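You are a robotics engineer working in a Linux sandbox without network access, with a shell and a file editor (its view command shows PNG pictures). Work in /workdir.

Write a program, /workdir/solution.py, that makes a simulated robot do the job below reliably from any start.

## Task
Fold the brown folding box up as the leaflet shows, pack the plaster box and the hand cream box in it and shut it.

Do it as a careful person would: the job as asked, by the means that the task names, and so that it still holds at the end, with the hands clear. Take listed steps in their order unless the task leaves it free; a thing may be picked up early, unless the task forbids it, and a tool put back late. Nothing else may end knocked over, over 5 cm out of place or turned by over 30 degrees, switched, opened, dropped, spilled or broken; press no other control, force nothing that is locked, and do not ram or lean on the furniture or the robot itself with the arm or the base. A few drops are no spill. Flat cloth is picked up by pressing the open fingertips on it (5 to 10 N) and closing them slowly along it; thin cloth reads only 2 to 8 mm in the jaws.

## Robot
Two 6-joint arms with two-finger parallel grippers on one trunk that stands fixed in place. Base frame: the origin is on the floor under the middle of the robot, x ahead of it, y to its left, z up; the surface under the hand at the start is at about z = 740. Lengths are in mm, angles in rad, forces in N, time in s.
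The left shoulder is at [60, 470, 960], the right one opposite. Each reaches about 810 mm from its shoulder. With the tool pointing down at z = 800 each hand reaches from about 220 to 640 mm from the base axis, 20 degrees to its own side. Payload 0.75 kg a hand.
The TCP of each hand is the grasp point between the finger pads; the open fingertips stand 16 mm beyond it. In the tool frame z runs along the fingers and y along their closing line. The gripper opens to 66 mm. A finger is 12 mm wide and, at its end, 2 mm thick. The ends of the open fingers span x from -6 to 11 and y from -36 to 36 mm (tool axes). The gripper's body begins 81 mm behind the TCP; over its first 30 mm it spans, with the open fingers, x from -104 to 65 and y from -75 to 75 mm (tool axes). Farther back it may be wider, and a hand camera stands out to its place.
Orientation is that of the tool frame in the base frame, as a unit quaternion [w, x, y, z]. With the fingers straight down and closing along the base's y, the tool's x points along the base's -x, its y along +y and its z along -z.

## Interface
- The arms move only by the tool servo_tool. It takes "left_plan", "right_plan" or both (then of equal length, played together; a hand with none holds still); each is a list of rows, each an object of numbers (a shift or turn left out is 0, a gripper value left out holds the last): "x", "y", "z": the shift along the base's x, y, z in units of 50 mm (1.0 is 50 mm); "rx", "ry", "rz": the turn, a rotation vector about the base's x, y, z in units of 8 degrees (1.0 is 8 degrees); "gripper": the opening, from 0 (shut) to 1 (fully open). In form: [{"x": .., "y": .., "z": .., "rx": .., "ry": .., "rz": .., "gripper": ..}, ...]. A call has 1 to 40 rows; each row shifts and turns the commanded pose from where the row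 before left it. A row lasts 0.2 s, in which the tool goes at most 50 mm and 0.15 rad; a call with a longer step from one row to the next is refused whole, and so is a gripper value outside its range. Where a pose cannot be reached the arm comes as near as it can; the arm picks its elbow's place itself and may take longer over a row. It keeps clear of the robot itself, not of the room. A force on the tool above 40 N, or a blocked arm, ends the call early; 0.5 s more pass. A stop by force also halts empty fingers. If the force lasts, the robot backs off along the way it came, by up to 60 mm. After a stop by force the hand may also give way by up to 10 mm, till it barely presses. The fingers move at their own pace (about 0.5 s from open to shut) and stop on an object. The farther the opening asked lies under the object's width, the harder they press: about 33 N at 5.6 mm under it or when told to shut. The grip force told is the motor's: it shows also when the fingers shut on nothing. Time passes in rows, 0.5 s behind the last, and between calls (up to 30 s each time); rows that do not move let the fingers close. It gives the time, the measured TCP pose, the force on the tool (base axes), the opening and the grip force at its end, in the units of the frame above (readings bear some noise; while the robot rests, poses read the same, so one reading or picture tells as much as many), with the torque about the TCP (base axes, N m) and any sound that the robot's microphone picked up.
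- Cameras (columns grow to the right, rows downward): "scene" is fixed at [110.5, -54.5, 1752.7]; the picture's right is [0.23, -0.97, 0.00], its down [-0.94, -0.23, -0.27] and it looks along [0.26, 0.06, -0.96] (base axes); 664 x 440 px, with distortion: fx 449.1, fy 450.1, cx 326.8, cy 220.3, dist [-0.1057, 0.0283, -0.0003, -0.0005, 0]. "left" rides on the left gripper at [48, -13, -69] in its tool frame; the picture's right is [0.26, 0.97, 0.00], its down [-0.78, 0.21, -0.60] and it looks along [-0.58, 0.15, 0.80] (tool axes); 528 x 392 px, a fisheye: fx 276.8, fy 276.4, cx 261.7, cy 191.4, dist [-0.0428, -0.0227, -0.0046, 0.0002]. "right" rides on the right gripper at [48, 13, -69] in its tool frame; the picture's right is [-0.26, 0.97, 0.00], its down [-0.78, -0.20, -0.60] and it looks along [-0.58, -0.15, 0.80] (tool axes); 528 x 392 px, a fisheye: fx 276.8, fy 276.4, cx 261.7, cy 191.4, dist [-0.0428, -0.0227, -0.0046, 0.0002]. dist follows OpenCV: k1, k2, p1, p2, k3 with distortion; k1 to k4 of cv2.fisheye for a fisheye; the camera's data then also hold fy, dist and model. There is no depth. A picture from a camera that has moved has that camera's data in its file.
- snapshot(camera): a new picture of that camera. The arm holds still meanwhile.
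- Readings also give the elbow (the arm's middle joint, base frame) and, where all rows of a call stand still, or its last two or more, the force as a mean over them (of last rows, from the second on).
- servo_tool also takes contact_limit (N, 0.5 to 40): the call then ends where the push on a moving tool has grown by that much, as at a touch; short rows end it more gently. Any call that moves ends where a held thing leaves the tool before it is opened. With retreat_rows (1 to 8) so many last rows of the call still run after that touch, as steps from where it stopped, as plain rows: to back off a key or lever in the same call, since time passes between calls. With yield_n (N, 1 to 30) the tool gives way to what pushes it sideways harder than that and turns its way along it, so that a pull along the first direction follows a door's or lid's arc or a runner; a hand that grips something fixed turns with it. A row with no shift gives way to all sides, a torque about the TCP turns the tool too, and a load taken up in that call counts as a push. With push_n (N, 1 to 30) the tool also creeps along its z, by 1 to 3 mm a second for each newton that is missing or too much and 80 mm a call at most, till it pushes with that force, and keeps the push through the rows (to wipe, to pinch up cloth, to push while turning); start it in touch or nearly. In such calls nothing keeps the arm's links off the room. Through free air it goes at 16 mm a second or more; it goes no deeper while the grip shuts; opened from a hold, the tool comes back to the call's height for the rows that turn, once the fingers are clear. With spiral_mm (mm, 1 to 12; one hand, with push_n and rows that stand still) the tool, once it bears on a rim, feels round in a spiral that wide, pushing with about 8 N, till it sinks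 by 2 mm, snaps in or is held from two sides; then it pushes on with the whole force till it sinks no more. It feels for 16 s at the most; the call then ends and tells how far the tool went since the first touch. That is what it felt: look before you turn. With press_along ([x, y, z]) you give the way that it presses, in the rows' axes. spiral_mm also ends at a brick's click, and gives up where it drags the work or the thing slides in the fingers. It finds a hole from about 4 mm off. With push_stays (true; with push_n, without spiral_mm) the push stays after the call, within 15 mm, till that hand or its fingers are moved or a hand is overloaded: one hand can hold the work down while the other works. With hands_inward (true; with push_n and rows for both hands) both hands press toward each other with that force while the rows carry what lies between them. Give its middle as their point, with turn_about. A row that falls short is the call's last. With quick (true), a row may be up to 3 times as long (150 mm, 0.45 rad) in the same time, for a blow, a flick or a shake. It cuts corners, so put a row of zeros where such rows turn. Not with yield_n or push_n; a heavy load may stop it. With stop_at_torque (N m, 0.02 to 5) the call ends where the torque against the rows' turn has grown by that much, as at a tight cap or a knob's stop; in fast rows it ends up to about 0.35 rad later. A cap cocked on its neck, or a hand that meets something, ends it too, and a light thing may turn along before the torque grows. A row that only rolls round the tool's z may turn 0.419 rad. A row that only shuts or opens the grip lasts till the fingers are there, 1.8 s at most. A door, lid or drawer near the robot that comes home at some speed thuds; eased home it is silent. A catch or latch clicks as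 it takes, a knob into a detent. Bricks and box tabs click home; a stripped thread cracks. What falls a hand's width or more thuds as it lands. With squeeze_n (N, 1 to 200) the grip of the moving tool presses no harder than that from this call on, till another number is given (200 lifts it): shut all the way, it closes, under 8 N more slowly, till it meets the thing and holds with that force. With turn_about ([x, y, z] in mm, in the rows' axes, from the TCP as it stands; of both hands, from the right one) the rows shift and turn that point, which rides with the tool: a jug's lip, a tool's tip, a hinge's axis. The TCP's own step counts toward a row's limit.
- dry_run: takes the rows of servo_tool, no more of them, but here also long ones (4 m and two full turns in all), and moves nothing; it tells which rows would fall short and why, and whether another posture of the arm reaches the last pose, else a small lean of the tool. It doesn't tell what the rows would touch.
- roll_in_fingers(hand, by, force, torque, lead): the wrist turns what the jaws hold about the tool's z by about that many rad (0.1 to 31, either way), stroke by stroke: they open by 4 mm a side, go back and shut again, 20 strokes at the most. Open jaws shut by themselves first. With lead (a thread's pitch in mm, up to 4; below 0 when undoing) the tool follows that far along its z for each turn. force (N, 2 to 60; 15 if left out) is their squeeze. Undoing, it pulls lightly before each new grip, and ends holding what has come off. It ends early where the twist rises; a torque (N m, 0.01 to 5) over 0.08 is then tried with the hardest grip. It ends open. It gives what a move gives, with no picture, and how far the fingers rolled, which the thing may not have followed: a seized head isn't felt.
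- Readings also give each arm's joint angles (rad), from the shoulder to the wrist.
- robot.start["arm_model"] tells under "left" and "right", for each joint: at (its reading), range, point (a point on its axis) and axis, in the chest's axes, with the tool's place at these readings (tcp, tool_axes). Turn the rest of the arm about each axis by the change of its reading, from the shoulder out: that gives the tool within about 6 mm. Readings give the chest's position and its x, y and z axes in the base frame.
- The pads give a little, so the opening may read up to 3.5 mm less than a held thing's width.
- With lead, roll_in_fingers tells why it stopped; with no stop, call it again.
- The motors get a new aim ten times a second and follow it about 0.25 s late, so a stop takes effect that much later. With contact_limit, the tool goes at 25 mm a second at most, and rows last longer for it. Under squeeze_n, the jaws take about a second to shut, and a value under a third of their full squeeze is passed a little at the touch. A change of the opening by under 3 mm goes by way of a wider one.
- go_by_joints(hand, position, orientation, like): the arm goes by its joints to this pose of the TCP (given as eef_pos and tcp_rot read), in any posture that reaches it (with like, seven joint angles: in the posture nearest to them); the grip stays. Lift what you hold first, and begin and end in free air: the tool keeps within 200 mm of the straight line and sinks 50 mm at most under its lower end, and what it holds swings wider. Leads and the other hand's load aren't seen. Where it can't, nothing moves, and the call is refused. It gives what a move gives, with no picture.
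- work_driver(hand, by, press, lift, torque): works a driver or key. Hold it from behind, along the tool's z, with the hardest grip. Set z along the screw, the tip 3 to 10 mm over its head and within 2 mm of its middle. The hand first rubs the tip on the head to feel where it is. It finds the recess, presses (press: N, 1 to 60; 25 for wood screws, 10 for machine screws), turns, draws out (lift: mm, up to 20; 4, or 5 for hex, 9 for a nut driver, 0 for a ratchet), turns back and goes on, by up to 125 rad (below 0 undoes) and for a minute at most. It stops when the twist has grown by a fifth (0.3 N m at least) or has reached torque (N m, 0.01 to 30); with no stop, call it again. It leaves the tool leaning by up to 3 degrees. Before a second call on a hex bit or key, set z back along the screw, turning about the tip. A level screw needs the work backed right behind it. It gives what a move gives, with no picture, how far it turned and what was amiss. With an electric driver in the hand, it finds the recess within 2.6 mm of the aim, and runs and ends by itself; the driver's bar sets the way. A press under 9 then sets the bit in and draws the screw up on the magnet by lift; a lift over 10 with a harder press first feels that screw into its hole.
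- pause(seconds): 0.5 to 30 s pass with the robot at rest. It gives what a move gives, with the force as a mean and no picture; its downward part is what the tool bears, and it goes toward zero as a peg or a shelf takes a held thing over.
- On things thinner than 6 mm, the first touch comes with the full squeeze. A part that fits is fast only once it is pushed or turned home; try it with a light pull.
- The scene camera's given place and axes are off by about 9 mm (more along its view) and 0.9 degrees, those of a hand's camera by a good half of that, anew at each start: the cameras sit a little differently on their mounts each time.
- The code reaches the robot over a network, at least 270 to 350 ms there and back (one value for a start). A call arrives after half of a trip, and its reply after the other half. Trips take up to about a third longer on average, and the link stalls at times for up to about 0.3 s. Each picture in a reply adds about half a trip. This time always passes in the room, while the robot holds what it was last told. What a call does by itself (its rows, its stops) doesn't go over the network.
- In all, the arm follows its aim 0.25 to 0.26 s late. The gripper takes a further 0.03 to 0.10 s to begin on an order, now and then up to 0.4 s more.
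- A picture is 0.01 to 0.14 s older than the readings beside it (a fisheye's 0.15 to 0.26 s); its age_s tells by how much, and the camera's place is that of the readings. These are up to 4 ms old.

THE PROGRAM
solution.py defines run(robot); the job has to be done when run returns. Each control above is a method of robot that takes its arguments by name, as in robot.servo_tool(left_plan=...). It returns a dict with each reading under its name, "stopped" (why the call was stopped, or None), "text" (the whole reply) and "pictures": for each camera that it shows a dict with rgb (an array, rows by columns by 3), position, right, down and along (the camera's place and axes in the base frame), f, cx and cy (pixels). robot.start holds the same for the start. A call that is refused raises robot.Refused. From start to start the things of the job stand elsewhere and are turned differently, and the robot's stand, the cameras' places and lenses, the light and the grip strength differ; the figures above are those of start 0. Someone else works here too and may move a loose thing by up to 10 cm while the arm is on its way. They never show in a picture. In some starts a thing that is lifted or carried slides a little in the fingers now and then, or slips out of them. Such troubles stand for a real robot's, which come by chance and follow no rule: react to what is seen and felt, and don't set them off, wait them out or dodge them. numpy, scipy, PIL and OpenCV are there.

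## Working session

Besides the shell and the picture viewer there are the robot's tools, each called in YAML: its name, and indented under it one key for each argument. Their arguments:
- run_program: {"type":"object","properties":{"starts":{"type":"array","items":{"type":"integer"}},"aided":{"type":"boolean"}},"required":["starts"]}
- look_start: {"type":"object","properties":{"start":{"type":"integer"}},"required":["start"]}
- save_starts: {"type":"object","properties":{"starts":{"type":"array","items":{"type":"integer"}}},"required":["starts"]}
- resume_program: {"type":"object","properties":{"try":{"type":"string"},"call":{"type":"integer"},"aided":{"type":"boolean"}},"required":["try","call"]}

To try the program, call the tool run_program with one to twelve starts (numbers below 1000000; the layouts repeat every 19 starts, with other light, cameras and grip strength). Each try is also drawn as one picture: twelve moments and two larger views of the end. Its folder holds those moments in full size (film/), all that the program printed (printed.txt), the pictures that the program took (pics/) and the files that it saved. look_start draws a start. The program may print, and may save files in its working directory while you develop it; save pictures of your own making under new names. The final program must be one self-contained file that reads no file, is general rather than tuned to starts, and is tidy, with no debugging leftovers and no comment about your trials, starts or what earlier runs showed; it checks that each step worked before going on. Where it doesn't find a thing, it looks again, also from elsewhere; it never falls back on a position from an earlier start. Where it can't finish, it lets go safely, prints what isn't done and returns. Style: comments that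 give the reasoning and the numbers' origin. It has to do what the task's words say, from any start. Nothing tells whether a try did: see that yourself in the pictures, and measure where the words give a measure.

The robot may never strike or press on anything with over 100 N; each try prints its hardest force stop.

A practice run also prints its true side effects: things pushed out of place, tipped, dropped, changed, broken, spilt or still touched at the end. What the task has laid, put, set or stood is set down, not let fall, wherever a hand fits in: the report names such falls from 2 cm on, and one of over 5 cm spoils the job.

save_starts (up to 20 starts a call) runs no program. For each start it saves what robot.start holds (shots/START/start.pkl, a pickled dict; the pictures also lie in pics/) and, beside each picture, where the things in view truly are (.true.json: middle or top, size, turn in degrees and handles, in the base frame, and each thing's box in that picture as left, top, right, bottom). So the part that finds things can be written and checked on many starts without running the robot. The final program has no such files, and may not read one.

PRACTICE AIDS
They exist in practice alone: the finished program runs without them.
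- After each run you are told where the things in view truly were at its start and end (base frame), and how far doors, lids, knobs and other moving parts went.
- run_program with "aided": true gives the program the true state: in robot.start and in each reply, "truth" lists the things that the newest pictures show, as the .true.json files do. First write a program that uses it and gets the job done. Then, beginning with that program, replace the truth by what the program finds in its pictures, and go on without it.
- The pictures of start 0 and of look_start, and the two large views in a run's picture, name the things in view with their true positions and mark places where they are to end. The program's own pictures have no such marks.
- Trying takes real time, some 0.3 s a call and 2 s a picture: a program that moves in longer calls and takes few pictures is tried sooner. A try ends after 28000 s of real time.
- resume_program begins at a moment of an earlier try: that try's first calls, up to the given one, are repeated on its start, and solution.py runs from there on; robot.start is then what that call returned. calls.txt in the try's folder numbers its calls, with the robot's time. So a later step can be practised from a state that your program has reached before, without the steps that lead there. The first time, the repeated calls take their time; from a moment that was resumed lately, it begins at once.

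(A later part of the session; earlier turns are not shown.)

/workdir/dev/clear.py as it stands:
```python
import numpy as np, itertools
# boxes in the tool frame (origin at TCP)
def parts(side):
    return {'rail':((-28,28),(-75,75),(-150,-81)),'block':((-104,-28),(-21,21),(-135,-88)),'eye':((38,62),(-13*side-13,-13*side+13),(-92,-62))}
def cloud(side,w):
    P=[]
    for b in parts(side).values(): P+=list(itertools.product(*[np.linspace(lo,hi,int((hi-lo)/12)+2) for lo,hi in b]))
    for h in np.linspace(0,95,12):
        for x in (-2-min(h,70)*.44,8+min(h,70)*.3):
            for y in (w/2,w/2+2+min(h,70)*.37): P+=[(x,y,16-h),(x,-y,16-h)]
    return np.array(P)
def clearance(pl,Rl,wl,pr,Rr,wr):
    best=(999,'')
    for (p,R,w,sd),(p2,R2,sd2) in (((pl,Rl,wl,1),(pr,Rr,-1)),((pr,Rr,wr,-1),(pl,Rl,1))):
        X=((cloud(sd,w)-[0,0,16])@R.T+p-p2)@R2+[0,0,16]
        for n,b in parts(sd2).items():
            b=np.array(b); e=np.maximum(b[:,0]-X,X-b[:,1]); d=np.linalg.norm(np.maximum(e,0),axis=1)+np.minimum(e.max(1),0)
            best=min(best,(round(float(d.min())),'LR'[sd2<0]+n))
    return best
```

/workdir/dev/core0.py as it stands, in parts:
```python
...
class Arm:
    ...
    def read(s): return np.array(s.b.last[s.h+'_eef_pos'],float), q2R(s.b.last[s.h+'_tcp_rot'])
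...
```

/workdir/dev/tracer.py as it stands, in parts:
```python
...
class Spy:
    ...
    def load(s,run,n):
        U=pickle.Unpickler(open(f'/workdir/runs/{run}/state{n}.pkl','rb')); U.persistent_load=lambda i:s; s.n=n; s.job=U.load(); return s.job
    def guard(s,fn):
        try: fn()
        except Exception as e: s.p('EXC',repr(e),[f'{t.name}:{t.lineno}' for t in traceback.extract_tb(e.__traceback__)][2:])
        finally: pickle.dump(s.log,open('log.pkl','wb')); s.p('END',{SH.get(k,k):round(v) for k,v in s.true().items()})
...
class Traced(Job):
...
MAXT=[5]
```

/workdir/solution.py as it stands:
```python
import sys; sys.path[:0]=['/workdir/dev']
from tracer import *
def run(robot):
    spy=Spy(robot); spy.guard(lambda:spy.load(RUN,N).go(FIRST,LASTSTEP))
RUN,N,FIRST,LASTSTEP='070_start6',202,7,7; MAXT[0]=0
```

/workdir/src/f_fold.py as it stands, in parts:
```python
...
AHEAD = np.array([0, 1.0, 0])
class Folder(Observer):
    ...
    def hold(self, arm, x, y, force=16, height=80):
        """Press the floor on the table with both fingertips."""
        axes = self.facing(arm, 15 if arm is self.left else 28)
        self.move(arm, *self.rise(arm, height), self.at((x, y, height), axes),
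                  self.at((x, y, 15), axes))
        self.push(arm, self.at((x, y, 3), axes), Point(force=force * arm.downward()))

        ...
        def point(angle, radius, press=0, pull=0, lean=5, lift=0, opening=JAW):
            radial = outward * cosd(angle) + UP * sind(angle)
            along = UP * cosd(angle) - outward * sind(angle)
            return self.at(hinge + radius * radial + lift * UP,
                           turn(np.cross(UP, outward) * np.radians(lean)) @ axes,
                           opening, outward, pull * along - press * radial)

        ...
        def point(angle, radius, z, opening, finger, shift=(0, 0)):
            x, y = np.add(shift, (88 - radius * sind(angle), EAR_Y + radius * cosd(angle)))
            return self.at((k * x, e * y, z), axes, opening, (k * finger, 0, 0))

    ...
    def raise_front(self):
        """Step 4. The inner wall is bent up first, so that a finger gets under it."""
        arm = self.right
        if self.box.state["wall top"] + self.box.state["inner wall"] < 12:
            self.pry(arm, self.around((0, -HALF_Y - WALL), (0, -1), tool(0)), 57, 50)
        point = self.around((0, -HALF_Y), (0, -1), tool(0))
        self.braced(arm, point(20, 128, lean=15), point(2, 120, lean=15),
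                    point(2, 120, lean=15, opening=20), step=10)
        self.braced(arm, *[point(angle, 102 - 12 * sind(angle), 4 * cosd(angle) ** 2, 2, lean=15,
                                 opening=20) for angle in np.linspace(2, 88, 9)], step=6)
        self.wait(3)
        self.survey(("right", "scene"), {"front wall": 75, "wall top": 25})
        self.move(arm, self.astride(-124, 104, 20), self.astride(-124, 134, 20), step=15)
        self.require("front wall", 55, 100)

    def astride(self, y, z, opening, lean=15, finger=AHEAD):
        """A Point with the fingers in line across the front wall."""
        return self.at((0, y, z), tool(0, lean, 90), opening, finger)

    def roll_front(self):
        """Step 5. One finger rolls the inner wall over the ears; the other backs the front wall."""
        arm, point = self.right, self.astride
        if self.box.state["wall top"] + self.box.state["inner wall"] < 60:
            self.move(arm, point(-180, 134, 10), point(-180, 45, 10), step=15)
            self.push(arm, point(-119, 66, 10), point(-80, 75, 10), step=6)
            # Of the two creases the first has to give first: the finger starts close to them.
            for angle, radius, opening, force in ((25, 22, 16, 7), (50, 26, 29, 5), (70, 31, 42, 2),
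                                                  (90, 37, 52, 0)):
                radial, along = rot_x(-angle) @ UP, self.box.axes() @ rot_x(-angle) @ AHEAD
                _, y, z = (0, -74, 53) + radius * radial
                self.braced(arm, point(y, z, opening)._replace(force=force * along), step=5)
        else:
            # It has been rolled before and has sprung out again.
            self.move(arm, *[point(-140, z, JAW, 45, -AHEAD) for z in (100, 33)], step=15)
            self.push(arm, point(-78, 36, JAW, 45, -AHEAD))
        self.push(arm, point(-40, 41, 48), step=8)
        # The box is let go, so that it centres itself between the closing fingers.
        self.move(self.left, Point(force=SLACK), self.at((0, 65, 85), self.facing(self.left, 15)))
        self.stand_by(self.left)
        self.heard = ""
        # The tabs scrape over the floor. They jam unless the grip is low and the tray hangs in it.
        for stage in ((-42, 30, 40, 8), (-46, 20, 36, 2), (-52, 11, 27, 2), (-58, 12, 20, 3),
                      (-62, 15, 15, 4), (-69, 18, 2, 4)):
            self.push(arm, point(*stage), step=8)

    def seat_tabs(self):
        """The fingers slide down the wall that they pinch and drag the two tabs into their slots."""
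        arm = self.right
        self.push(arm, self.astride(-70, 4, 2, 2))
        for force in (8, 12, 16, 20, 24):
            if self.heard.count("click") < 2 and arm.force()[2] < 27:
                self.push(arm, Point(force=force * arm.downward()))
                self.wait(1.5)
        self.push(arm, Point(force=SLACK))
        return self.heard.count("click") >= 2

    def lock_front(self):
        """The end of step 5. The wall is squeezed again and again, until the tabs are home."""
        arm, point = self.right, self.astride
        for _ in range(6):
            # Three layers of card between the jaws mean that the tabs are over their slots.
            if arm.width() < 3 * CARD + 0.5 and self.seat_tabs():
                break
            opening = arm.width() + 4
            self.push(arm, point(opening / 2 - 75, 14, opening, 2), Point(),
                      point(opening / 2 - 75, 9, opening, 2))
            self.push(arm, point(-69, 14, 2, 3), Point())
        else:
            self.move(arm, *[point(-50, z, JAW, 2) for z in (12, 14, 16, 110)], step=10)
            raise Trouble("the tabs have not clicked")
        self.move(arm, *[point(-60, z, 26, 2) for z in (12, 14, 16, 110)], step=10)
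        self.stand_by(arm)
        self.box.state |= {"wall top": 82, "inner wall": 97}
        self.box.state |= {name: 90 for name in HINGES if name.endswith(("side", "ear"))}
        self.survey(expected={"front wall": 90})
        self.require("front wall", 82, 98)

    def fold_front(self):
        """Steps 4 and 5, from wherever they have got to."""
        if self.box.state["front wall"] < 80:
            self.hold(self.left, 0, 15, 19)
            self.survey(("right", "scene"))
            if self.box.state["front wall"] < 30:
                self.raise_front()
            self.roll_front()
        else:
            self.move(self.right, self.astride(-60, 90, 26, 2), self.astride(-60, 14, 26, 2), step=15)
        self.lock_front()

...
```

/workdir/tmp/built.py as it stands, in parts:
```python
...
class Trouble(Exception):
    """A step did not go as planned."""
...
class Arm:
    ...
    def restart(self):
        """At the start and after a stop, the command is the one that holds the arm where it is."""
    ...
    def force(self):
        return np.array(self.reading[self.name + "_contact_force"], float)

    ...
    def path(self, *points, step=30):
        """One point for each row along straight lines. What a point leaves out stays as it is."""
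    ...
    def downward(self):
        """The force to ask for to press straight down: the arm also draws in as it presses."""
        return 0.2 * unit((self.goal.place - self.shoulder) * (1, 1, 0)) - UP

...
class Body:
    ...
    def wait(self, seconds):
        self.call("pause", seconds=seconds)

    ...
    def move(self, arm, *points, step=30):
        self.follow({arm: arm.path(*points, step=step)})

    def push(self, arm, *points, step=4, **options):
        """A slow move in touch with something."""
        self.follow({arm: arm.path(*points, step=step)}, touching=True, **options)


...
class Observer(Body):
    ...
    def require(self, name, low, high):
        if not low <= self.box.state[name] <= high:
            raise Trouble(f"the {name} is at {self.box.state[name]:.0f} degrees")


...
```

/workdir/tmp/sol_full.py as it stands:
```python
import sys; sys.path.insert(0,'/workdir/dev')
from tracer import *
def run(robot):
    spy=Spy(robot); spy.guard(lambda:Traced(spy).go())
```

```bash
cd /workdir; A=208 B=255 W=170 dev/lg | sed 's/\[[LR]([^)]*)\] //; s/ L([^)]*) e([^)]*) F([^)]*) R/ R/; s/stopped in row.*/stop/' | awk 'NF>2'
```

```text
208 pry:104 R(3,-153,3) e(0,1,0) F(-1,-18,-1) 
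209 pry:106 R(-12,-115,44) e(-15,18,-3) F(-3,-3,1) inner=16 box(388,73,3,0)
211 pry:109 R(3,-143,49) e(0,1,-1) F(3,3,-1) 
212 raise_front:196 R(4,-184,7) e(1,3,0) F(3,2,-2) w20 inner=10
213 raise_front:198 R(4,-67,96) e(1,3,3) F(-3,-6,2) w20 front=68 top=12 inner=38
214 raise_front:200 front=71 inner=34
216 raise_front:201 top=10
216    see err [-4.9 -2.9  0. ] front 70/72~1 top 44/10~2 30/30 139/145
217 raise_front:202 R(6,-132,131) e(3,1,0) F(1,-1,-3) w20 front=38 top=3 inner=20
218 roll_front:213 R(2,-187,42) e(-1,-2,-2) F(0,0,1) w10.3 
219 roll_front:214 R(4,-87,72) e(1,-2,-2) F(-3,-5,1) w10.0 front=82 top=6 inner=25 NFE=89
220 roll_front:220 R(3,-72,69) e(0,0,-2) F(-3,-10,3) w20 front=91 top=17 inner=37 NFE=92 FFE=93
221 roll_front:220 R(3,-67,64) e(0,1,-1) F(-3,-7,5) w29 top=29 inner=42
222 roll_front:220 R(4,-63,59) e(1,2,1) F(-2,-2,5) w41 top=40
223 roll_front:220 R(5,-61,49) e(2,1,3) F(-3,-5,4) w52 NEAR(5, 'Leye') top=54
224 roll_front:225 R(6,-62,37) e(3,1,2) F(3,1,4) w48 front=86 top=73 inner=44 NFE=89 FFE=90
225 roll_front:227 L(-1,68,83) e(-1,0,-1) F(3,-2,-2) top=75
226 stand_by:62 L(0,115,128) e(0,-2,0) F(4,-1,-2) top=76
227 roll_front:233 R(5,-60,32) e(2,2,4) F(-2,-5,4) w40 front=90 top=83 inner=43 box(388,71,3,0)
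228 roll_front:233 R(4,-62,22) e(1,2,3) F(-3,-4,3) w35 g3 front=88 top=96 inner=45
229 roll_front:233 R(4,-64,18) e(1,2,8) F(-3,-4,0) w28 g3 inner=58 box(388,73,3,1) ! stop
230 roll_front:233 R(3,-67,10) e(0,-1,0) F(-4,-3,2) w26 g4 inner=63
231 roll_front:233 R(3,-69,11) e(0,-1,-1) F(3,5,-2) w21 g11 top=87 inner=78 box(387,71,3,0)
232 roll_front:233 R(3,-70,14) e(0,-1,-1) F(4,5,-2) w16 g10 top=75 inner=96
233 roll_front:233 R(3,-69,22) e(0,1,4) F(0,1,-2) w9.8 g22 top=70 inner=109 box(386,77,3,0)
234 lock_front:254 R(3,-71,12) e(0,4,3) F(-1,0,2) w14 box(386,75,3,0) tab y7.8 z3.98
235 lock_front:256 R(3,-68,15) e(0,2,1) F(0,0,-2) w8.3 g28 top=72 box(385,78,3,2) tab y6.5 z3.71
236 seat_tabs:238 R(3,-69,10) e(0,2,6) F(-5,-6,5) w8.3 g27  tab y6.5 z3.66
237 seat_tabs:241 R(4,-67,10) e(1,4,6) F(-1,2,18) w8.3 g27  tab y6.5 z3.60
238 seat_tabs:242 top=73 inner=107 back=-2 tab y6.5 z3.52
239 seat_tabs:241 R(4,-67,10) e(1,4,6) F(-2,1,19) w8.3 g27  tab y6.4 z3.46
240 seat_tabs:242 top=75 tab y6.5 z3.35
241 seat_tabs:241 R(4,-68,10) e(1,3,6) F(1,1,18) w8.3 g27 inner=105 tab y6.5 z3.25
242 seat_tabs:242  tab y6.4 z3.17
243 seat_tabs:241 R(4,-69,9) e(1,2,5) F(-3,-2,24) w8.3 g27 top=77 tab y6.4 z3.10
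244 seat_tabs:242 inner=102 tab y6.5 z2.95
245 seat_tabs:241 R(4,-68,8) e(1,3,5) F(2,4,31) w8.3 g28 top=80 inner=100 tab y6.4 z2.72 ! heard: click, click
246 seat_tabs:242  tab y6.4 z2.65
247 seat_tabs:243 R(5,-68,13) e(2,3,9) F(-1,-1,-2) w8.3 g28 box(388,78,3,2) tab y6.4 z2.64
248 lock_front:260 R(4,-73,112) e(1,0,3) F(0,1,-2) w26 inner=98 box(388,79,3,0) tab y7.7 z2.71
250 lock_front:264  tab y7.7 z2.71
251 lock_front:264  tab y7.7 z2.71
252 lock_front:264  tab y7.7 z2.71
252    see err [-4.7 -2.5  0.1] front 89/90~1 117/117 55/56 153/158
252 == MARK 7 fold and lock the front wall t=84
252 END {'front': 90, 'top': 81, 'inner': 98, 'back': 0, 'lid': 0, 'NS': 90, 'NFE': 90, 'NBE': 86, 'NW': 0, 'FS': 90, 'FFE': 90, 'FBE': 88, 'FW': 0, 'x': 388, 'y': 79, 'y
```

```bash
cd /workdir; python3 - <<'EOF'
p='src/f_fold.py'; t=open(p).read()
t=t.replace('''            self.move(arm, *[point(-140, z, JAW, 45, -AHEAD) for z in (100, 33)], step=15)
            self.push(arm, point(-78, 36, JAW, 45, -AHEAD))
''','''            self.move(arm, *[point(-150, z, 44, 50, -AHEAD) for z in (100, 33)], step=15)
            self.push(arm, point(-100, 34, 44, 50, -AHEAD), point(-75, 40, 38, 50, -AHEAD))
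            self.push(arm, point(-58, 55, 25, 40)._replace(force=-6 * UP), step=2)
            self.push(arm, point(-46, 47, 33, 18), step=2)
''')
t=t.replace('''        self.require("front wall", 55, 100)
''','''        self.require("front wall", 55, 100)
        self.box.state |= {"front wall": 36, "wall top": 22, "inner wall": 0}
''')
t=t.replace('''(8, 12, 16, 20, 24):''','''(10, 16, 20, 22):''').replace("self.wait(1.5)","self.wait(4)").replace("self.hold(self.left, 0, 15, 19)","self.hold(self.left, 0, 20, 18)")
t=t.replace('''            if self.heard.count("click") < 2 and arm.force()[2] < 27:
                self.push(arm, Point(force=force * arm.downward()))
''','''            if self.heard.count("click") < 2:
                if arm.force()[2] < 26:
                    self.push(arm, Point(force=force * arm.downward()))
''')
open(p,'w').write(t)
EOF
cat > dev/lf <<'EOF'
#!/bin/bash
/workdir/dev/lg "$@" | sed -E 's/\[[LR]\([^)]*\)\] ?//; s/ L\([^)]*\) e\([^)]*\) F\([^)]*\) R/ R/; s/stopped in row.*left the.*/stop/' | awk 'NF>2'
EOF
chmod +x dev/lf
dev/res 070_start6 202 7 7 1; cat >> solution.py <<'EOF'
_o=Traced.seat_tabs
def once(s):
    Traced.seat_tabs=_o
    s.move(s.right, *[s.astride(-50, z, JAW, 2) for z in (20, 30, 110)], step=10)
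    raise Trouble('test')
Traced.seat_tabs=once
EOF
```

```text
(no output)
```

resume_program:
  try: "070_start6"
  call: 202
  aided: true

```text
start 6: the program ran to its end; ended at 662 s after 56 calls; force stops 0; side effects: none; picture: runs/076_start6/film.png
truly, at the start (base frame, mm): brown folding box middle [412.0, 75.0, 741.0], turned 28.0 degrees; plaster box middle [567.0, -120.0, 751.0], turned -144.0 degrees; brown folding box inside top [412.0, 77.0, 743.0], turned 28.0 degrees; hand cream box middle [478.0, -262.0, 753.0], turned 107.0 degrees; brown folding box left front ear middle [360.0, -68.0, 741.0], turned to -0.0 degrees (shut 90.0, open 0.0); brown folding box back wall middle [364.0, 167.0, 741.0], turned to -0.0 degrees (shut 90.0, open 0.0); brown folding box left back ear middle [265.0, 113.0, 741.0], turned to 0.0 degrees (shut 90.0, open 0.0); yellow-taped parcel middle [338.0, -385.0, 761.0], turned -93.0 degrees; brown folding box inner wall middle [488.0, -68.0, 741.0], turned to -0.0 degrees (shut 90.0, open 0.0); brown folding box lid middle [319.0, 253.0, 741.0], turned to -0.0 degrees (shut 90.0, open 0.0); brown folding box left lid wing middle [227.0, 209.0, 741.0], turned to 0.0 degrees (shut 90.0, open 0.0); brown folding box wall top middle [475.0, -42.0, 741.0], turned to -0.0 degrees (shut 90.0, open 0.0); brown folding box left side middle [312.0, 23.0, 741.0], turned to -0.0 degrees (shut 90.0, open 0.0); brown folding box front wall middle [461.0, -16.0, 741.0], turned to -0.0 degrees (shut 90.0, open 0.0); brown folding box right back ear middle [465.0, 219.0, 741.0], turned to 0.0 degrees (shut 90.0, open 0.0); brown folding box right lid wing middle [408.0, 304.0, 741.0], turned to 0.0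 degrees (shut 90.0, open 0.0)
truly, at the end (base frame, mm): brown folding box middle [386.0, 75.0, 742.0], turned 3.0 degrees; plaster box middle [567.0, -120.0, 751.0], turned -144.0 degrees; brown folding box inside top [385.0, 77.0, 743.0], turned 3.0 degrees; hand cream box middle [478.0, -262.0, 753.0], turned 107.0 degrees; brown folding box wall top middle [389.0, 2.0, 795.0], turned to 79.7 degrees (shut 90.0, open 0.0); brown folding box front wall middle [389.0, -2.0, 768.0], turned to 89.6 degrees (shut 90.0, open 0.0); brown folding box inner wall middle [389.0, 6.0, 770.0], turned to 99.4 degrees (shut 90.0, open 0.0); brown folding box right back ear middle [439.0, 152.0, 768.0], turned to 88.2 degrees (shut 90.0, open 0.0); brown folding box left back ear middle [324.0, 147.0, 768.0], turned to 86.4 degrees (shut 90.0, open 0.0); brown folding box back wall middle [380.0, 178.0, 742.0], turned to -0.2 degrees (shut 90.0, open 0.0); brown folding box right front ear middle [446.0, 5.0, 768.0], turned to 89.6 degrees (shut 90.0, open 0.0); brown folding box left front ear middle [332.0, -1.0, 768.0], turned to 89.6 degrees (shut 90.0, open 0.0); brown folding box lid middle [376.0, 276.0, 741.0], turned to 0.1 degrees (shut 90.0, open 0.0); brown folding box right side middle [472.0, 79.0, 768.0], turned to 90.1 degrees (shut 90.0, open 0.0); brown folding box left side middle [299.0, 71.0, 768.0], turned to 89.4 degrees (shut 90.0, open 0.0); brown folding box right lid wing middle [478.0, 285.0, 742.0], turned to 0.1 degrees (shut 90.0, open 0.0)
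truly, parts that move: brown folding box left front ear turns from 90 (shut) to 0 (open) degrees: -0 at the start, -0 to 91.7 on the way, 89.6 at the end; brown folding box back wall turns from 90 (shut) to 0 (open) degrees: -0 at the start, -1.3 to 2 on the way, -0.2 at the end; brown folding box left back ear turns from 90 (shut) to 0 (open) degrees: 0 at the start, 0 to 87.5 on the way, 86.4 at the end; brown folding box inner wall turns from 90 (shut) to 0 (open) degrees: -0 at the start, -0 to 109.2 on the way, 99.4 at the end; brown folding box lid turns from 90 (shut) to 0 (open) degrees: -0 at the start, -0.3 to 0.5 on the way, 0.1 at the end; brown folding box left lid wing turns from 90 (shut) to 0 (open) degrees: 0 at the start, 0 to 0.1 on the way, 0.1 at the end; brown folding box wall top turns from 90 (shut) to 0 (open) degrees: -0 at the start, -1.9 to 96.8 on the way, 79.7 at the end; brown folding box left side turns from 90 (shut) to 0 (open) degrees: -0 at the start, -0 to 90 on the way, 89.4 at the end
Trying to fold and lock the front wall: test.
```

```bash
cd /workdir; A=232 B=295 W=170 dev/lf 076 'let_go|hold'
```

```text
232 roll_front:236 R(4,-70,21) e(1,-1,7) F(3,5,-2) w16 g9 top=78 inner=92 back=2 box(388,71,3,2)
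233 roll_front:236 R(3,-71,22) e(0,-1,4) F(-1,-2,0) w14 g28 top=74 inner=98
234 lock_front:258 R(5,-71,22) e(2,4,13) F(0,-1,5) w18 top=77 inner=88 back=0 box(388,70,3,0) tab y19.8 z5.12
235 lock_front:260 R(3,-69,22) e(0,1,8) F(-2,-2,-1) w10.1 g20 front=90 top=70 inner=107 box(386,75,3,0) tab y9.2 z4.04
236 lock_front:258 R(3,-77,13) e(0,-2,4) F(-1,-3,1) w14 inner=109 box(386,70,3,0) tab y7.8 z3.99
237 lock_front:260 R(4,-71,17) e(1,-1,3) F(-2,-1,-1) w8.1 g30 top=72 box(386,75,3,2) tab y6.5 z3.70
238 lock_front:255 R(6,-84,117) e(3,-1,8) F(0,1,-3) top=73 inner=106 box(386,73,3,0) tab y7.7 z3.55
238 TROUBLE Trouble('test') ['fold_front:281', 'lock_front:255']
246    see err [-5.1 -2.8  0.2] front 119/90~3 top 38/73~7 inner 5/106~8 111/120 54/71 159/165
247 fold_front:280 R(1,-74,13) e(-2,-1,0) F(0,1,1) w26 
248 lock_front:258 R(6,-75,9) e(3,0,0) F(1,0,1) w30  tab y7.7 z3.55
249 lock_front:260 R(3,-71,13) e(0,-1,-1) F(1,0,-2) w8.8 g21 top=76 box(383,75,3,1) tab y6.5 z3.19
250 seat_tabs:241 R(4,-69,7) e(1,2,3) F(-4,-5,5) w8.7 g21 inner=104 tab y6.5 z3.17
251 seat_tabs:245 R(4,-69,7) e(1,2,3) F(1,2,21) w8.7 g21  tab y6.4 z3.10
252 seat_tabs:246 top=80 inner=100 tab y6.5 z2.73 ! heard: click, click
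253 seat_tabs:247 R(4,-70,8) e(1,1,4) F(0,1,-1) w8.7 g22  tab y6.5 z2.73
254 lock_front:264 R(6,-74,110) e(3,-1,0) F(0,1,-1) w26 box(386,77,3,0) tab y7.7 z2.81
256 lock_front:268  tab y7.7 z2.81
257 lock_front:268  tab y7.7 z2.81
258 lock_front:268  tab y7.7 z2.81
258    see err [-5.7 -2.3  0.1] front 89/90~1 111/112 54/55 154/160
258 == MARK 7 fold and lock the front wall t=91
258 END {'front': 90, 'top': 80, 'inner': 99, 'back': 0, 'lid': 0, 'NS': 89, 'NFE': 90, 'NBE': 86, 'NW': 0, 'FS': 90, 'FFE': 90, 'FBE': 88, 'FW': 0, 'x': 386, 'y': 77, 'y
Trying to fold and lock the front wall: test.
```

```bash
cd /workdir; A=226 B=231 W=260 dev/lg 076 | head -8;  grep -h -A3 "left the tool" runs/07[0-6]*/log.txt | grep roll_front | sed -E 's/ L\([^)]*\) e\([^)]*\) F\([^)]*\) R/ R/; s/stopped in row (.).*/stop\1/; s/(top|inner|front|back|lid|NFE)=[-0-9]* ?//g; s/box\([^)]*\)//; s/roll_front://' | head -50 | paste - - | cut -c1-150
```

```text
## /workdir/runs/076_start6
226 stand_by:62 L(0,116,128) e(0,-2,1) F(3,-2,-2) NFE=89
227 roll_front:236 R(5,-59,32) e(2,3,5) F(-4,-5,4) w40 front=90 top=75
228 roll_front:236 R(3,-61,21) e(0,3,2) F(4,4,2) w39 front=88 top=89 inner=50 ! stopped in row 2 (right hand): the held thing left the tool; the commanded pose is now the measured one
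229 roll_front:236 L(0,117,127) e(0,0,-1) F(1,-1,1) R(4,-62,27) e(1,2,7) F(-3,-4,0) w36 inner=52 box(387,70,3,2)
230 roll_front:236 R(5,-65,18) e(2,1,7) F(1,2,5) w26 top=97 inner=59 box(388,73,3,0)
231 roll_front:236 R(4,-68,16) e(1,0,4) F(4,6,2) w21 g8 top=90 inner=72
Trying to fold and lock the front wall: test.
257 228 R(3,-65,13) e(0,0,3) F(-2,-2,1) w28 ! stop2	258 228 L(-1,117,128) e(-1,0,0) F(1,0,2) w66 R(4,-65,9) e(1,0,-2) F(0,0,3) w26 g3 
259 228 R(4,-66,9) e(1,2,-2) F(4,6,-3) w21 g13 	260 228 R(4,-69,12) e(1,1,-3) F(4,6,-2) w16 g6 
276 228 R(3,-63,21) e(0,1,1) F(3,3,7) w45 g23 ! stop2	277 228 L(0,117,128) e(0,0,0) F(-2,1,1) w66 R(4,-62,21) e(1,2,1) F(-5,-6,2) w44 g22 
278 228 R(4,-62,20) e(1,4,10) F(-3,-2,10) w45 g23 	279 228 R(4,-64,20) e(1,4,9) F(4,6,3) w44 g26 
317 228 R(2,-64,18) e(-1,0,-2) F(5,5,0) w37  ! stop2	318 228 L(0,117,127) e(0,0,-1) F(-3,1,0) w66 R(4,-64,25) e(1,0,6) F(-2,-2,-1) w27 
319 228 R(6,-63,22) e(3,3,12) F(2,1,3) w26 	320 228 R(3,-69,8) e(0,-1,-3) F(3,3,2) w20 
238 228 R(5,-63,22) e(2,1,2) F(3,5,1) w40  ! stop2	239 228 L(0,117,127) e(0,0,-1) F(-1,2,1) w66 R(3,-63,24) e(0,1,5) F(-4,-6,1) w36 g3 
240 228 R(4,-64,19) e(1,2,8) F(0,-1,2) w30  ! stop2	241 228 L(1,117,129) e(1,0,2) F(3,-2,-2) w66 R(3,-65,13) e(0,0,2) F(1,3,4) w27 
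242 228 R(2,-69,13) e(-1,-1,1) F(3,4,-2) w22 g10 	243 228 R(3,-70,14) e(0,-1,0) F(6,6,-2) w17 g12 
250 228 R(5,-62,26) e(2,2,6) F(5,4,3) w39  ! stop2	251 228 L(1,117,128) e(1,0,0) F(2,-1,1) w66 R(2,-64,26) e(-1,0,7) F(-3,-4,1) w34 g3 
252 228 R(4,-63,21) e(1,2,11) F(-1,-2,0) w30  ! stop2	253 228 L(0,117,128) e(0,0,0) F(-2,1,0) w66 R(4,-62,18) e(1,3,8) F(-4,-6,5) w28 g3 
254 228 R(4,-66,18) e(1,2,7) F(4,6,1) w22 g10 	255 228 R(4,-68,19) e(1,1,4) F(1,3,-1) w18 g19 
294 228 R(1,-61,15) e(-2,3,-4) F(5,6,0) w39  ! stop2	295 228 L(-1,118,128) e(-1,0,0) F(-3,1,0) w66 R(5,-62,31) e(2,2,12) F(-4,-4,0) w36 
296 228 R(5,-65,18) e(2,0,8) F(2,1,1) w26 	297 228 R(5,-66,21) e(2,2,10) F(4,5,-2) w18 
298 228 R(5,-67,25) e(2,2,10) F(1,1,0) w15 FBE=88 ! stop1	299 228 L(0,117,128) e(0,0,0) F(3,-1,-1) w66 R(3,-67,16) e(0,2,1) F(0,1,1) w15 
300 228 R(1,-72,16) e(-2,-2,-2) F(2,4,-2) w9.4 g25 	222 228 R(4,-61,24) e(1,3,5) F(3,4,3) w39 ! stop2
223 228 L(-1,118,126) e(-1,0,-1) F(4,-1,-1) w66 R(2,-66,19) e(-1,-2,-1) F(-2,-3,5) w34 	224 228 R(3,-66,16) e(0,0,6) F(-2,-2,1) w30 g3  ! stop2
225 228 L(0,118,128) e(0,1,0) F(-1,0,-2) w66 R(4,-66,10) e(1,0,0) F(1,-1,6) w26 g2 	226 228 R(2,-69,10) e(-1,-1,-1) F(2,2,-3) w22 g10 
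227 228 R(2,-71,12) e(-1,-1,-2) F(3,4,-2) w18 g12 	287 228 R(3,-63,21) e(0,1,2) F(2,3,0) w40  ! stop2
288 228 L(0,118,128) e(0,1,0) F(-2,1,1) w66 R(3,-65,20) e(0,-1,1) F(-4,-4,1) w34 	289 228 R(2,-69,7) e(-1,-4,-4) F(-4,-5,1) w27 
290 228 R(5,-70,12) e(2,-2,0) F(2,2,-2) w19 	291 228 R(5,-71,15) e(2,-2,1) F(2,1,0) w15 ! stop1
292 228 L(0,117,127) e(0,0,-1) F(2,-1,0) w66 R(2,-69,14) e(-1,0,-1) F(-4,-5,1) w15 	293 228 R(2,-71,15) e(-1,-1,-3) F(4,5,-2) w9.7 g18 FBE=87
228 229 R(5,-64,11) e(2,1,1) F(-2,-2,0) w29 g3 ! stop2	229 229 L(-1,118,126) e(-1,0,-2) F(-3,2,0) w66 R(2,-63,12) e(-1,2,1) F(3,5,-2) w26 g4 
230 229 R(3,-68,12) e(0,0,0) F(5,4,0) w22 g16 	231 229 R(3,-70,15) e(0,0,1) F(4,4,-2) w17 g12 
324 229 R(0,-62,13) e(-3,2,-6) F(4,5,0) w36  ! stop2	325 229 L(0,117,127) e(0,0,-1) F(-2,2,1) w66 R(2,-65,20) e(-1,-1,1) F(0,0,0) w37 
```

```bash
cd /workdir; python3 - <<'EOF'
p='src/f_fold.py'; t=open(p).read()
a=t.index('        for force in (10, 16, 20, 22):'); b=t.index('        self.push(arm, Point(force=SLACK))\n        return self.heard')
t=t[:a]+'''        force = 10
        for _ in range(5):
            if self.heard.count("click") < 2:
                self.push(arm, Point(force=force * arm.downward()))
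                self.wait(3)
                # They slide at about the force of the grip; 27 N stay well under the robot's stop.
                force += np.clip(27 - arm.force()[2], 0, 6)
'''+t[b:]
t=t.replace('''        self.box.state |= {"wall top": 82, "inner wall": 97}
''','')
t=t.replace('''        self.heard = ""
        # The tabs''','''        self.box.state |= {"front wall": 90, "wall top": 80, "inner wall": 99}
        self.heard = ""
        # The tabs''')
open(p,'w').write(t)
EOF
dev/res 070_start6 202 7 7 1; cat >> solution.py <<'EOF'
_o=Traced.lock_front
def once(s):
    Traced.lock_front=_o
    s.move(s.right, *[s.astride(-50, z, JAW, 2) for z in (20, 30, 110)], step=10)
    raise Trouble('test')
Traced.lock_front=once
EOF
```

```text
(no output)
```

resume_program:
  try: "070_start6"
  call: 202
  aided: true

```text
start 6: the program ran to its end; ended at 686 s after 65 calls; force stops 0; side effects: none; picture: runs/077_start6/film.png
truly, at the start (base frame, mm): brown folding box middle [412.0, 75.0, 741.0], turned 28.0 degrees; plaster box middle [567.0, -120.0, 751.0], turned -144.0 degrees; brown folding box inside top [412.0, 77.0, 743.0], turned 28.0 degrees; hand cream box middle [478.0, -262.0, 753.0], turned 107.0 degrees; brown folding box left front ear middle [360.0, -68.0, 741.0], turned to -0.0 degrees (shut 90.0, open 0.0); brown folding box back wall middle [364.0, 167.0, 741.0], turned to -0.0 degrees (shut 90.0, open 0.0); brown folding box left back ear middle [265.0, 113.0, 741.0], turned to 0.0 degrees (shut 90.0, open 0.0); yellow-taped parcel middle [338.0, -385.0, 761.0], turned -93.0 degrees; brown folding box inner wall middle [488.0, -68.0, 741.0], turned to -0.0 degrees (shut 90.0, open 0.0); brown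 folding box lid middle [319.0, 253.0, 741.0], turned to -0.0 degrees (shut 90.0, open 0.0); brown folding box left lid wing middle [227.0, 209.0, 741.0], turned to 0.0 degrees (shut 90.0, open 0.0); brown folding box wall top middle [475.0, -42.0, 741.0], turned to -0.0 degrees (shut 90.0, open 0.0); brown folding box left side middle [312.0, 23.0, 741.0], turned to -0.0 degrees (shut 90.0, open 0.0); brown folding box front wall middle [461.0, -16.0, 741.0], turned to -0.0 degrees (shut 90.0, open 0.0); brown folding box right back ear middle [465.0, 219.0, 741.0], turned to 0.0 degrees (shut 90.0, open 0.0); brown folding box right lid wing middle [408.0, 304.0, 741.0], turned to 0.0 degrees (shut 90.0, open 0.0)
truly, at the end (base frame, mm): brown folding box middle [391.0, 81.0, 742.0], turned 2.0 degrees; plaster box middle [567.0, -120.0, 751.0], turned -144.0 degrees; brown folding box inside top [391.0, 82.0, 743.0], turned 2.0 degrees; hand cream box middle [478.0, -262.0, 753.0], turned 107.0 degrees; brown folding box wall top middle [394.0, 7.0, 795.0], turned to 79.9 degrees (shut 90.0, open 0.0); brown folding box front wall middle [394.0, 4.0, 768.0], turned to 89.6 degrees (shut 90.0, open 0.0); brown folding box inner wall middle [394.0, 11.0, 770.0], turned to 99.2 degrees (shut 90.0, open 0.0); brown folding box left back ear middle [331.0, 153.0, 768.0], turned to 86.4 degrees (shut 90.0, open 0.0); brown folding box right back ear middle [445.0, 157.0, 768.0], turned to 88.3 degrees (shut 90.0, open 0.0); brown folding box back wall middle [387.0, 184.0, 742.0], turned to -0.1 degrees (shut 90.0, open 0.0); brown folding box left front ear middle [337.0, 5.0, 768.0], turned to 89.6 degrees (shut 90.0, open 0.0); brown folding box right front ear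 middle [451.0, 10.0, 768.0], turned to 89.6 degrees (shut 90.0, open 0.0); brown folding box lid middle [383.0, 282.0, 741.0], turned to 0.1 degrees (shut 90.0, open 0.0); brown folding box left side middle [305.0, 77.0, 768.0], turned to 90.0 degrees (shut 90.0, open 0.0); brown folding box right side middle [477.0, 84.0, 768.0], turned to 90.1 degrees (shut 90.0, open 0.0); brown folding box left lid wing middle [281.0, 281.0, 742.0], turned to 0.1 degrees (shut 90.0, open 0.0)
truly, parts that move: brown folding box left front ear turns from 90 (shut) to 0 (open) degrees: -0 at the start, -0 to 90.2 on the way, 89.6 at the end; brown folding box back wall turns from 90 (shut) to 0 (open) degrees: -0 at the start, -1.3 to 1.4 on the way, -0.1 at the end; brown folding box left back ear turns from 90 (shut) to 0 (open) degrees: 0 at the start, 0 to 87.5 on the way, 86.4 at the end; brown folding box inner wall turns from 90 (shut) to 0 (open) degrees: -0 at the start, -0 to 109.3 on the way, 99.2 at the end; brown folding box lid turns from 90 (shut) to 0 (open) degrees: -0 at the start, -0.3 to 0.1 on the way, 0.1 at the end; brown folding box left lid wing turns from 90 (shut) to 0 (open) degrees: 0 at the start, 0 to 0.1 on the way, 0.1 at the end; brown folding box wall top turns from 90 (shut) to 0 (open) degrees: -0 at the start, -0 to 96.7 on the way, 79.9 at the end; brown folding box left side turns from 90 (shut) to 0 (open) degrees: -0 at the start, -0 to 90 on the way, 90 at the end
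Trying to fold and lock the front wall: test.
```

```bash
cd /workdir; A=232 B=275 W=170 dev/lf 077 'let_go|hold'
```

```text
232 roll_front:237 R(5,-70,17) e(2,0,-1) F(4,4,-1) w11.9 g25 top=70 inner=104
233 fold_front:283 R(7,-84,111) e(4,-1,2) F(0,1,-2) 
233 TROUBLE Trouble('test') ['fold_front:283']
241    see err [-4.7 -2.3  0.1] front 89/90~1 top 75/70~9 inner 98/105~10 118/118 55/56 160/165
242 fold_front:282 R(1,-73,12) e(-2,0,-1) F(0,0,1) w26 
243 lock_front:261 R(2,-76,6) e(-1,-1,-2) F(0,-2,1) w30  tab y10.9 z4.14
244 lock_front:263 R(3,-69,14) e(0,1,0) F(-2,-2,-1) w8.4 g22 front=90 inner=109 box(389,82,3,2) tab y6.5 z3.80
245 seat_tabs:242 R(3,-70,4) e(0,1,0) F(-4,-5,3) w8.3 g22  tab y6.4 z3.76
246 seat_tabs:246 R(3,-70,4) e(0,1,0) F(0,1,12) w8.3 g22  tab y6.5 z3.69
247 seat_tabs:247 top=72 box(389,80,2,2) tab y6.5 z3.63
248 seat_tabs:246 R(2,-70,3) e(-1,1,-1) F(-1,1,17) w8.3 g22 inner=107 tab y6.5 z3.58
249 seat_tabs:247 top=76 inner=104 tab y6.5 z3.23
250 seat_tabs:246 R(2,-70,3) e(-1,1,-1) F(-6,-3,23) w8.4 g22  tab y6.4 z3.09
251 seat_tabs:247 top=78 inner=102 tab y6.5 z2.97
252 seat_tabs:246 R(3,-71,3) e(0,0,-1) F(4,6,15) w8.4 g22  tab y6.6 z2.97
253 seat_tabs:247  tab y6.5 z2.95
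254 seat_tabs:246 R(2,-71,3) e(-1,0,-1) F(-3,-2,30) w8.4 g22  tab y6.5 z2.94
255 seat_tabs:247  tab y6.5 z2.93
256 seat_tabs:250 R(4,-71,6) e(1,0,2) F(-1,-1,-2) w8.3 g22  tab y6.5 z2.94
257 lock_front:261 R(3,-76,8) e(0,-1,-1) F(1,0,1) w12.4 box(390,75,2,0) tab y7.7 z2.98
258 lock_front:263 R(1,-70,13) e(-2,0,-1) F(-2,-2,0) w8.6 g23 box(388,81,3,1) tab y6.5 z2.82
259 seat_tabs:242 R(2,-69,7) e(-1,2,3) F(-5,-5,4) w8.6 g22 box(390,82,2,1) tab y6.5 z2.80
260 seat_tabs:246 R(3,-69,7) e(0,2,3) F(-2,0,19) w8.6 g22 top=80 inner=100 tab y6.5 z2.75
261 seat_tabs:247  tab y6.5 z2.73 ! heard: click, click
262 seat_tabs:250 R(4,-69,9) e(1,2,5) F(2,2,-1) w8.6 g22  tab y6.5 z2.73
263 lock_front:267 R(5,-74,112) e(2,-1,2) F(0,1,-1) w26  tab y7.7 z2.79
265 lock_front:270  tab y7.7 z2.79
266 lock_front:270  tab y7.7 z2.79
267 lock_front:270  tab y7.7 z2.79
267    see err [-5.1 -2.1 -0. ] front 89/90~1 112/112 52/55 153/159
267 == MARK 7 fold and lock the front wall t=137
267 END {'front': 90, 'top': 80, 'inner': 99, 'back': 0, 'lid': 0, 'NS': 90, 'NFE': 90, 'NBE': 86, 'NW': 0, 'FS': 90, 'FFE': 90, 'FBE': 88, 'FW': 0, 'x': 391, 'y': 82, 'y
Trying to fold and lock the front wall: test.
```

```bash
cd /workdir; python3 - <<'EOF'
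p='src/f_fold.py'; t=open(p).read()
t=t.replace("point(opening / 2 - 75, 9, opening, 2))","point(opening / 2 - 75, 9 if 16 < opening < 29 else 12, opening, 2))")
open(p,'w').write(t)
EOF
cat > solution.py <<'EOF'
import sys; sys.path[:0]=['/workdir/dev']
from tracer import *
MAXT[0]=1
_o=Traced.centre
def once(s):
    Traced.centre=_o; raise Trouble('test')
Traced.centre=once
def run(robot):
    spy=Spy(robot)
    def go():
        s=spy.load('070_start6',202); s.wait(0.5)
        for a in s.arms: a.restart()
        s.box.state |= {"front wall": 90, "wall top": 80, "inner wall": 99}
        s.go(7,7)
    spy.guard(go)
EOF
```

```text
(no output)
```

resume_program:
  try: "070_start6"
  call: 266
  aided: true

```text
start 6: the program ran to its end; ended at 781 s after 49 calls; force stops 0; side effects: none; picture: runs/078_start6/film.png
truly, at the start (base frame, mm): brown folding box middle [412.0, 75.0, 741.0], turned 28.0 degrees; plaster box middle [567.0, -120.0, 751.0], turned -144.0 degrees; brown folding box inside top [412.0, 77.0, 743.0], turned 28.0 degrees; hand cream box middle [478.0, -262.0, 753.0], turned 107.0 degrees; brown folding box left front ear middle [360.0, -68.0, 741.0], turned to -0.0 degrees (shut 90.0, open 0.0); brown folding box back wall middle [364.0, 167.0, 741.0], turned to -0.0 degrees (shut 90.0, open 0.0); brown folding box left back ear middle [265.0, 113.0, 741.0], turned to 0.0 degrees (shut 90.0, open 0.0); yellow-taped parcel middle [338.0, -385.0, 761.0], turned -93.0 degrees; brown folding box inner wall middle [488.0, -68.0, 741.0], turned to -0.0 degrees (shut 90.0, open 0.0); brown folding box lid middle [319.0, 253.0, 741.0], turned to -0.0 degrees (shut 90.0, open 0.0); brown folding box left lid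 wing middle [227.0, 209.0, 741.0], turned to 0.0 degrees (shut 90.0, open 0.0); brown folding box wall top middle [475.0, -42.0, 741.0], turned to -0.0 degrees (shut 90.0, open 0.0); brown folding box left side middle [312.0, 23.0, 741.0], turned to -0.0 degrees (shut 90.0, open 0.0); brown folding box front wall middle [461.0, -16.0, 741.0], turned to -0.0 degrees (shut 90.0, open 0.0); brown folding box right back ear middle [465.0, 219.0, 741.0], turned to 0.0 degrees (shut 90.0, open 0.0); brown folding box right lid wing middle [408.0, 304.0, 741.0], turned to 0.0 degrees (shut 90.0, open 0.0)
truly, at the end (base frame, mm): brown folding box middle [395.0, 80.0, 741.0], turned 0.0 degrees; plaster box middle [567.0, -120.0, 751.0], turned -144.0 degrees; brown folding box inside top [395.0, 82.0, 743.0], turned 0.0 degrees; hand cream box middle [478.0, -262.0, 753.0], turned 107.0 degrees; brown folding box wall top middle [396.0, 7.0, 795.0], turned to 80.0 degrees (shut 90.0, open 0.0); brown folding box front wall middle [396.0, 3.0, 768.0], turned to 89.6 degrees (shut 90.0, open 0.0); brown folding box inner wall middle [396.0, 10.0, 770.0], turned to 99.1 degrees (shut 90.0, open 0.0); brown folding box left back ear middle [338.0, 155.0, 768.0], turned to 85.9 degrees (shut 90.0, open 0.0); brown folding box right back ear middle [452.0, 155.0, 768.0], turned to 87.7 degrees (shut 90.0, open 0.0); brown folding box back wall middle [395.0, 183.0, 742.0], turned to 0.0 degrees (shut 90.0, open 0.0); brown folding box left front ear middle [339.0, 6.0, 768.0], turned to 89.6 degrees (shut 90.0, open 0.0); brown folding box right front ear middle [453.0, 7.0, 768.0], turned to 89.6 degrees (shut 90.0, open 0.0); brown folding box lid middle [394.0, 281.0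, 742.0], turned to -0.0 degrees (shut 90.0, open 0.0); brown folding box left side middle [309.0, 80.0, 768.0], turned to 90.3 degrees (shut 90.0, open 0.0); brown folding box left lid wing middle [292.0, 284.0, 742.0], turned to 0.4 degrees (shut 90.0, open 0.0); brown folding box right side middle [482.0, 81.0, 768.0], turned to 90.5 degrees (shut 90.0, open 0.0)
truly, parts that move: brown folding box left front ear turns from 90 (shut) to 0 (open) degrees: -0 at the start, -0 to 90.1 on the way, 89.6 at the end; brown folding box back wall turns from 90 (shut) to 0 (open) degrees: -0 at the start, -1.3 to 0.8 on the way, 0 at the end; brown folding box left back ear turns from 90 (shut) to 0 (open) degrees: 0 at the start, 0 to 87.5 on the way, 85.9 at the end; brown folding box inner wall turns from 90 (shut) to 0 (open) degrees: -0 at the start, -3.7 to 110.9 on the way, 99.1 at the end; brown folding box lid turns from 90 (shut) to 0 (open) degrees: -0 at the start, -0.3 to 1.1 on the way, -0 at the end; brown folding box left lid wing turns from 90 (shut) to 0 (open) degrees: 0 at the start, 0 to 0.4 on the way, 0.4 at the end; brown folding box wall top turns from 90 (shut) to 0 (open) degrees: -0 at the start, -0.7 to 97.7 on the way, 80 at the end; brown folding box left side turns from 90 (shut) to 0 (open) degrees: -0 at the start, -0 to 90.3 on the way, 90.3 at the end
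Trying to fold and lock the front wall: test.
```

```bash
cd /workdir; B=250 W=170 dev/lf 078 'let_go|hold|seat'
```

```text
203  front=51 top=55 inner=62 NS=90 NFE=88 NBE=86 FS=90 FFE=89 FBE=88 box(397,61,-6,0) cream(478,-262,13,107,0) plaster(567,-120,11,-144,0)
203 TROUBLE Trouble('test') []
211    see err [-5.  -2.7 -0. ] front 52/51~1 top 43/55~5 inner 77/62~6 131/131 53/55 213/214
213 slide_tray:50 R(-85,-3,26) e(0,0,2) F(0,0,0) w40 
214 slide_tray:51 R(-85,-2,25) e(0,0,1) F(-3,-3,0) w1.8 g33 
215 slide_tray:52 R(-83,-3,25) e(2,0,1) F(-3,-3,1) w1.8 g33 box(391,75,1,0)
216 slide_tray:53 R(-85,-2,25) e(1,1,1) F(0,0,1) w40 
220    see err [-4.8 -2.4  0.1] 118/118 60/62 197/208
224    see err [-5.2 -2.7  0.3] 52/53 195/200
225 roll_front:224 R(4,-136,51) e(1,0,1) F(-2,-1,2) w44 
226 roll_front:225 R(5,-65,54) e(2,-2,-1) F(-3,-4,1) w38 front=90 NFE=90
227 roll_front:226 R(4,-72,42) e(1,-5,-5) F(-1,-2,4) w24 front=84 top=63 inner=69
228 roll_front:227 R(4,-64,40) e(1,-2,-2) F(-1,-4,2) w33 front=86 top=59 inner=65
229 roll_front:228 R(4,-63,40) e(1,1,5) F(-3,-5,5) w48 front=75 top=54 inner=67
230 roll_front:230 L(0,67,84) e(0,-1,-1) F(3,-3,-2) 
232 roll_front:237 R(5,-58,37) e(2,3,10) F(-4,-5,6) w42 g4 front=80 top=37 inner=91 box(392,79,1,0)
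233 roll_front:237 R(3,-62,21) e(0,2,1) F(2,5,0) w39 front=86 top=63 inner=82 box(391,75,1,0) ! stop
234 roll_front:237 R(3,-62,22) e(0,2,3) F(-3,-3,1) w36 top=67 inner=78
235 roll_front:237 R(3,-65,14) e(0,0,3) F(-1,0,3) w26 front=88 top=75 inner=84
236 roll_front:237 R(3,-69,13) e(0,-1,2) F(2,4,0) w20 top=70 inner=95
237 roll_front:237 R(2,-70,15) e(-1,-1,1) F(1,3,-2) w15 g4 top=73 inner=100
238 roll_front:237 R(1,-69,20) e(-2,1,2) F(0,0,-3) w9.9 g25 front=90 top=70 inner=108 box(391,78,1,0)
239 lock_front:261 R(3,-73,14) e(0,2,2) F(-2,-3,2) w14 box(391,76,0,0) tab y8.2 z3.99
240 lock_front:263 R(3,-70,15) e(0,0,1) F(-3,-5,0) w8.3 g21 inner=111 box(390,79,1,2) tab y6.5 z4.00
247 lock_front:267 R(3,-71,114) e(0,2,4) F(-1,1,-2) w27 box(395,82,0,0) tab y7.7 z2.78
249 lock_front:270  tab y7.7 z2.78
250 lock_front:270  tab y7.7 z2.78
Trying to fold and lock the front wall: test.
```

```bash
cd /workdir; python3 - <<'EOF'
p='src/f_fold.py'; t=open(p).read()
t=t.replace("        self.push(arm, point(-40, 41, 48), step=8)\n","")
t=t.replace("""force=force * along), step=5)
""","""force=force * along), step=5)
            self.push(arm, point(-40, 41, 48), step=8)
""")
open(p,'w').write(t)
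EOF
cp tmp/sol_full.py solution.py
```

```text
(no output)
```

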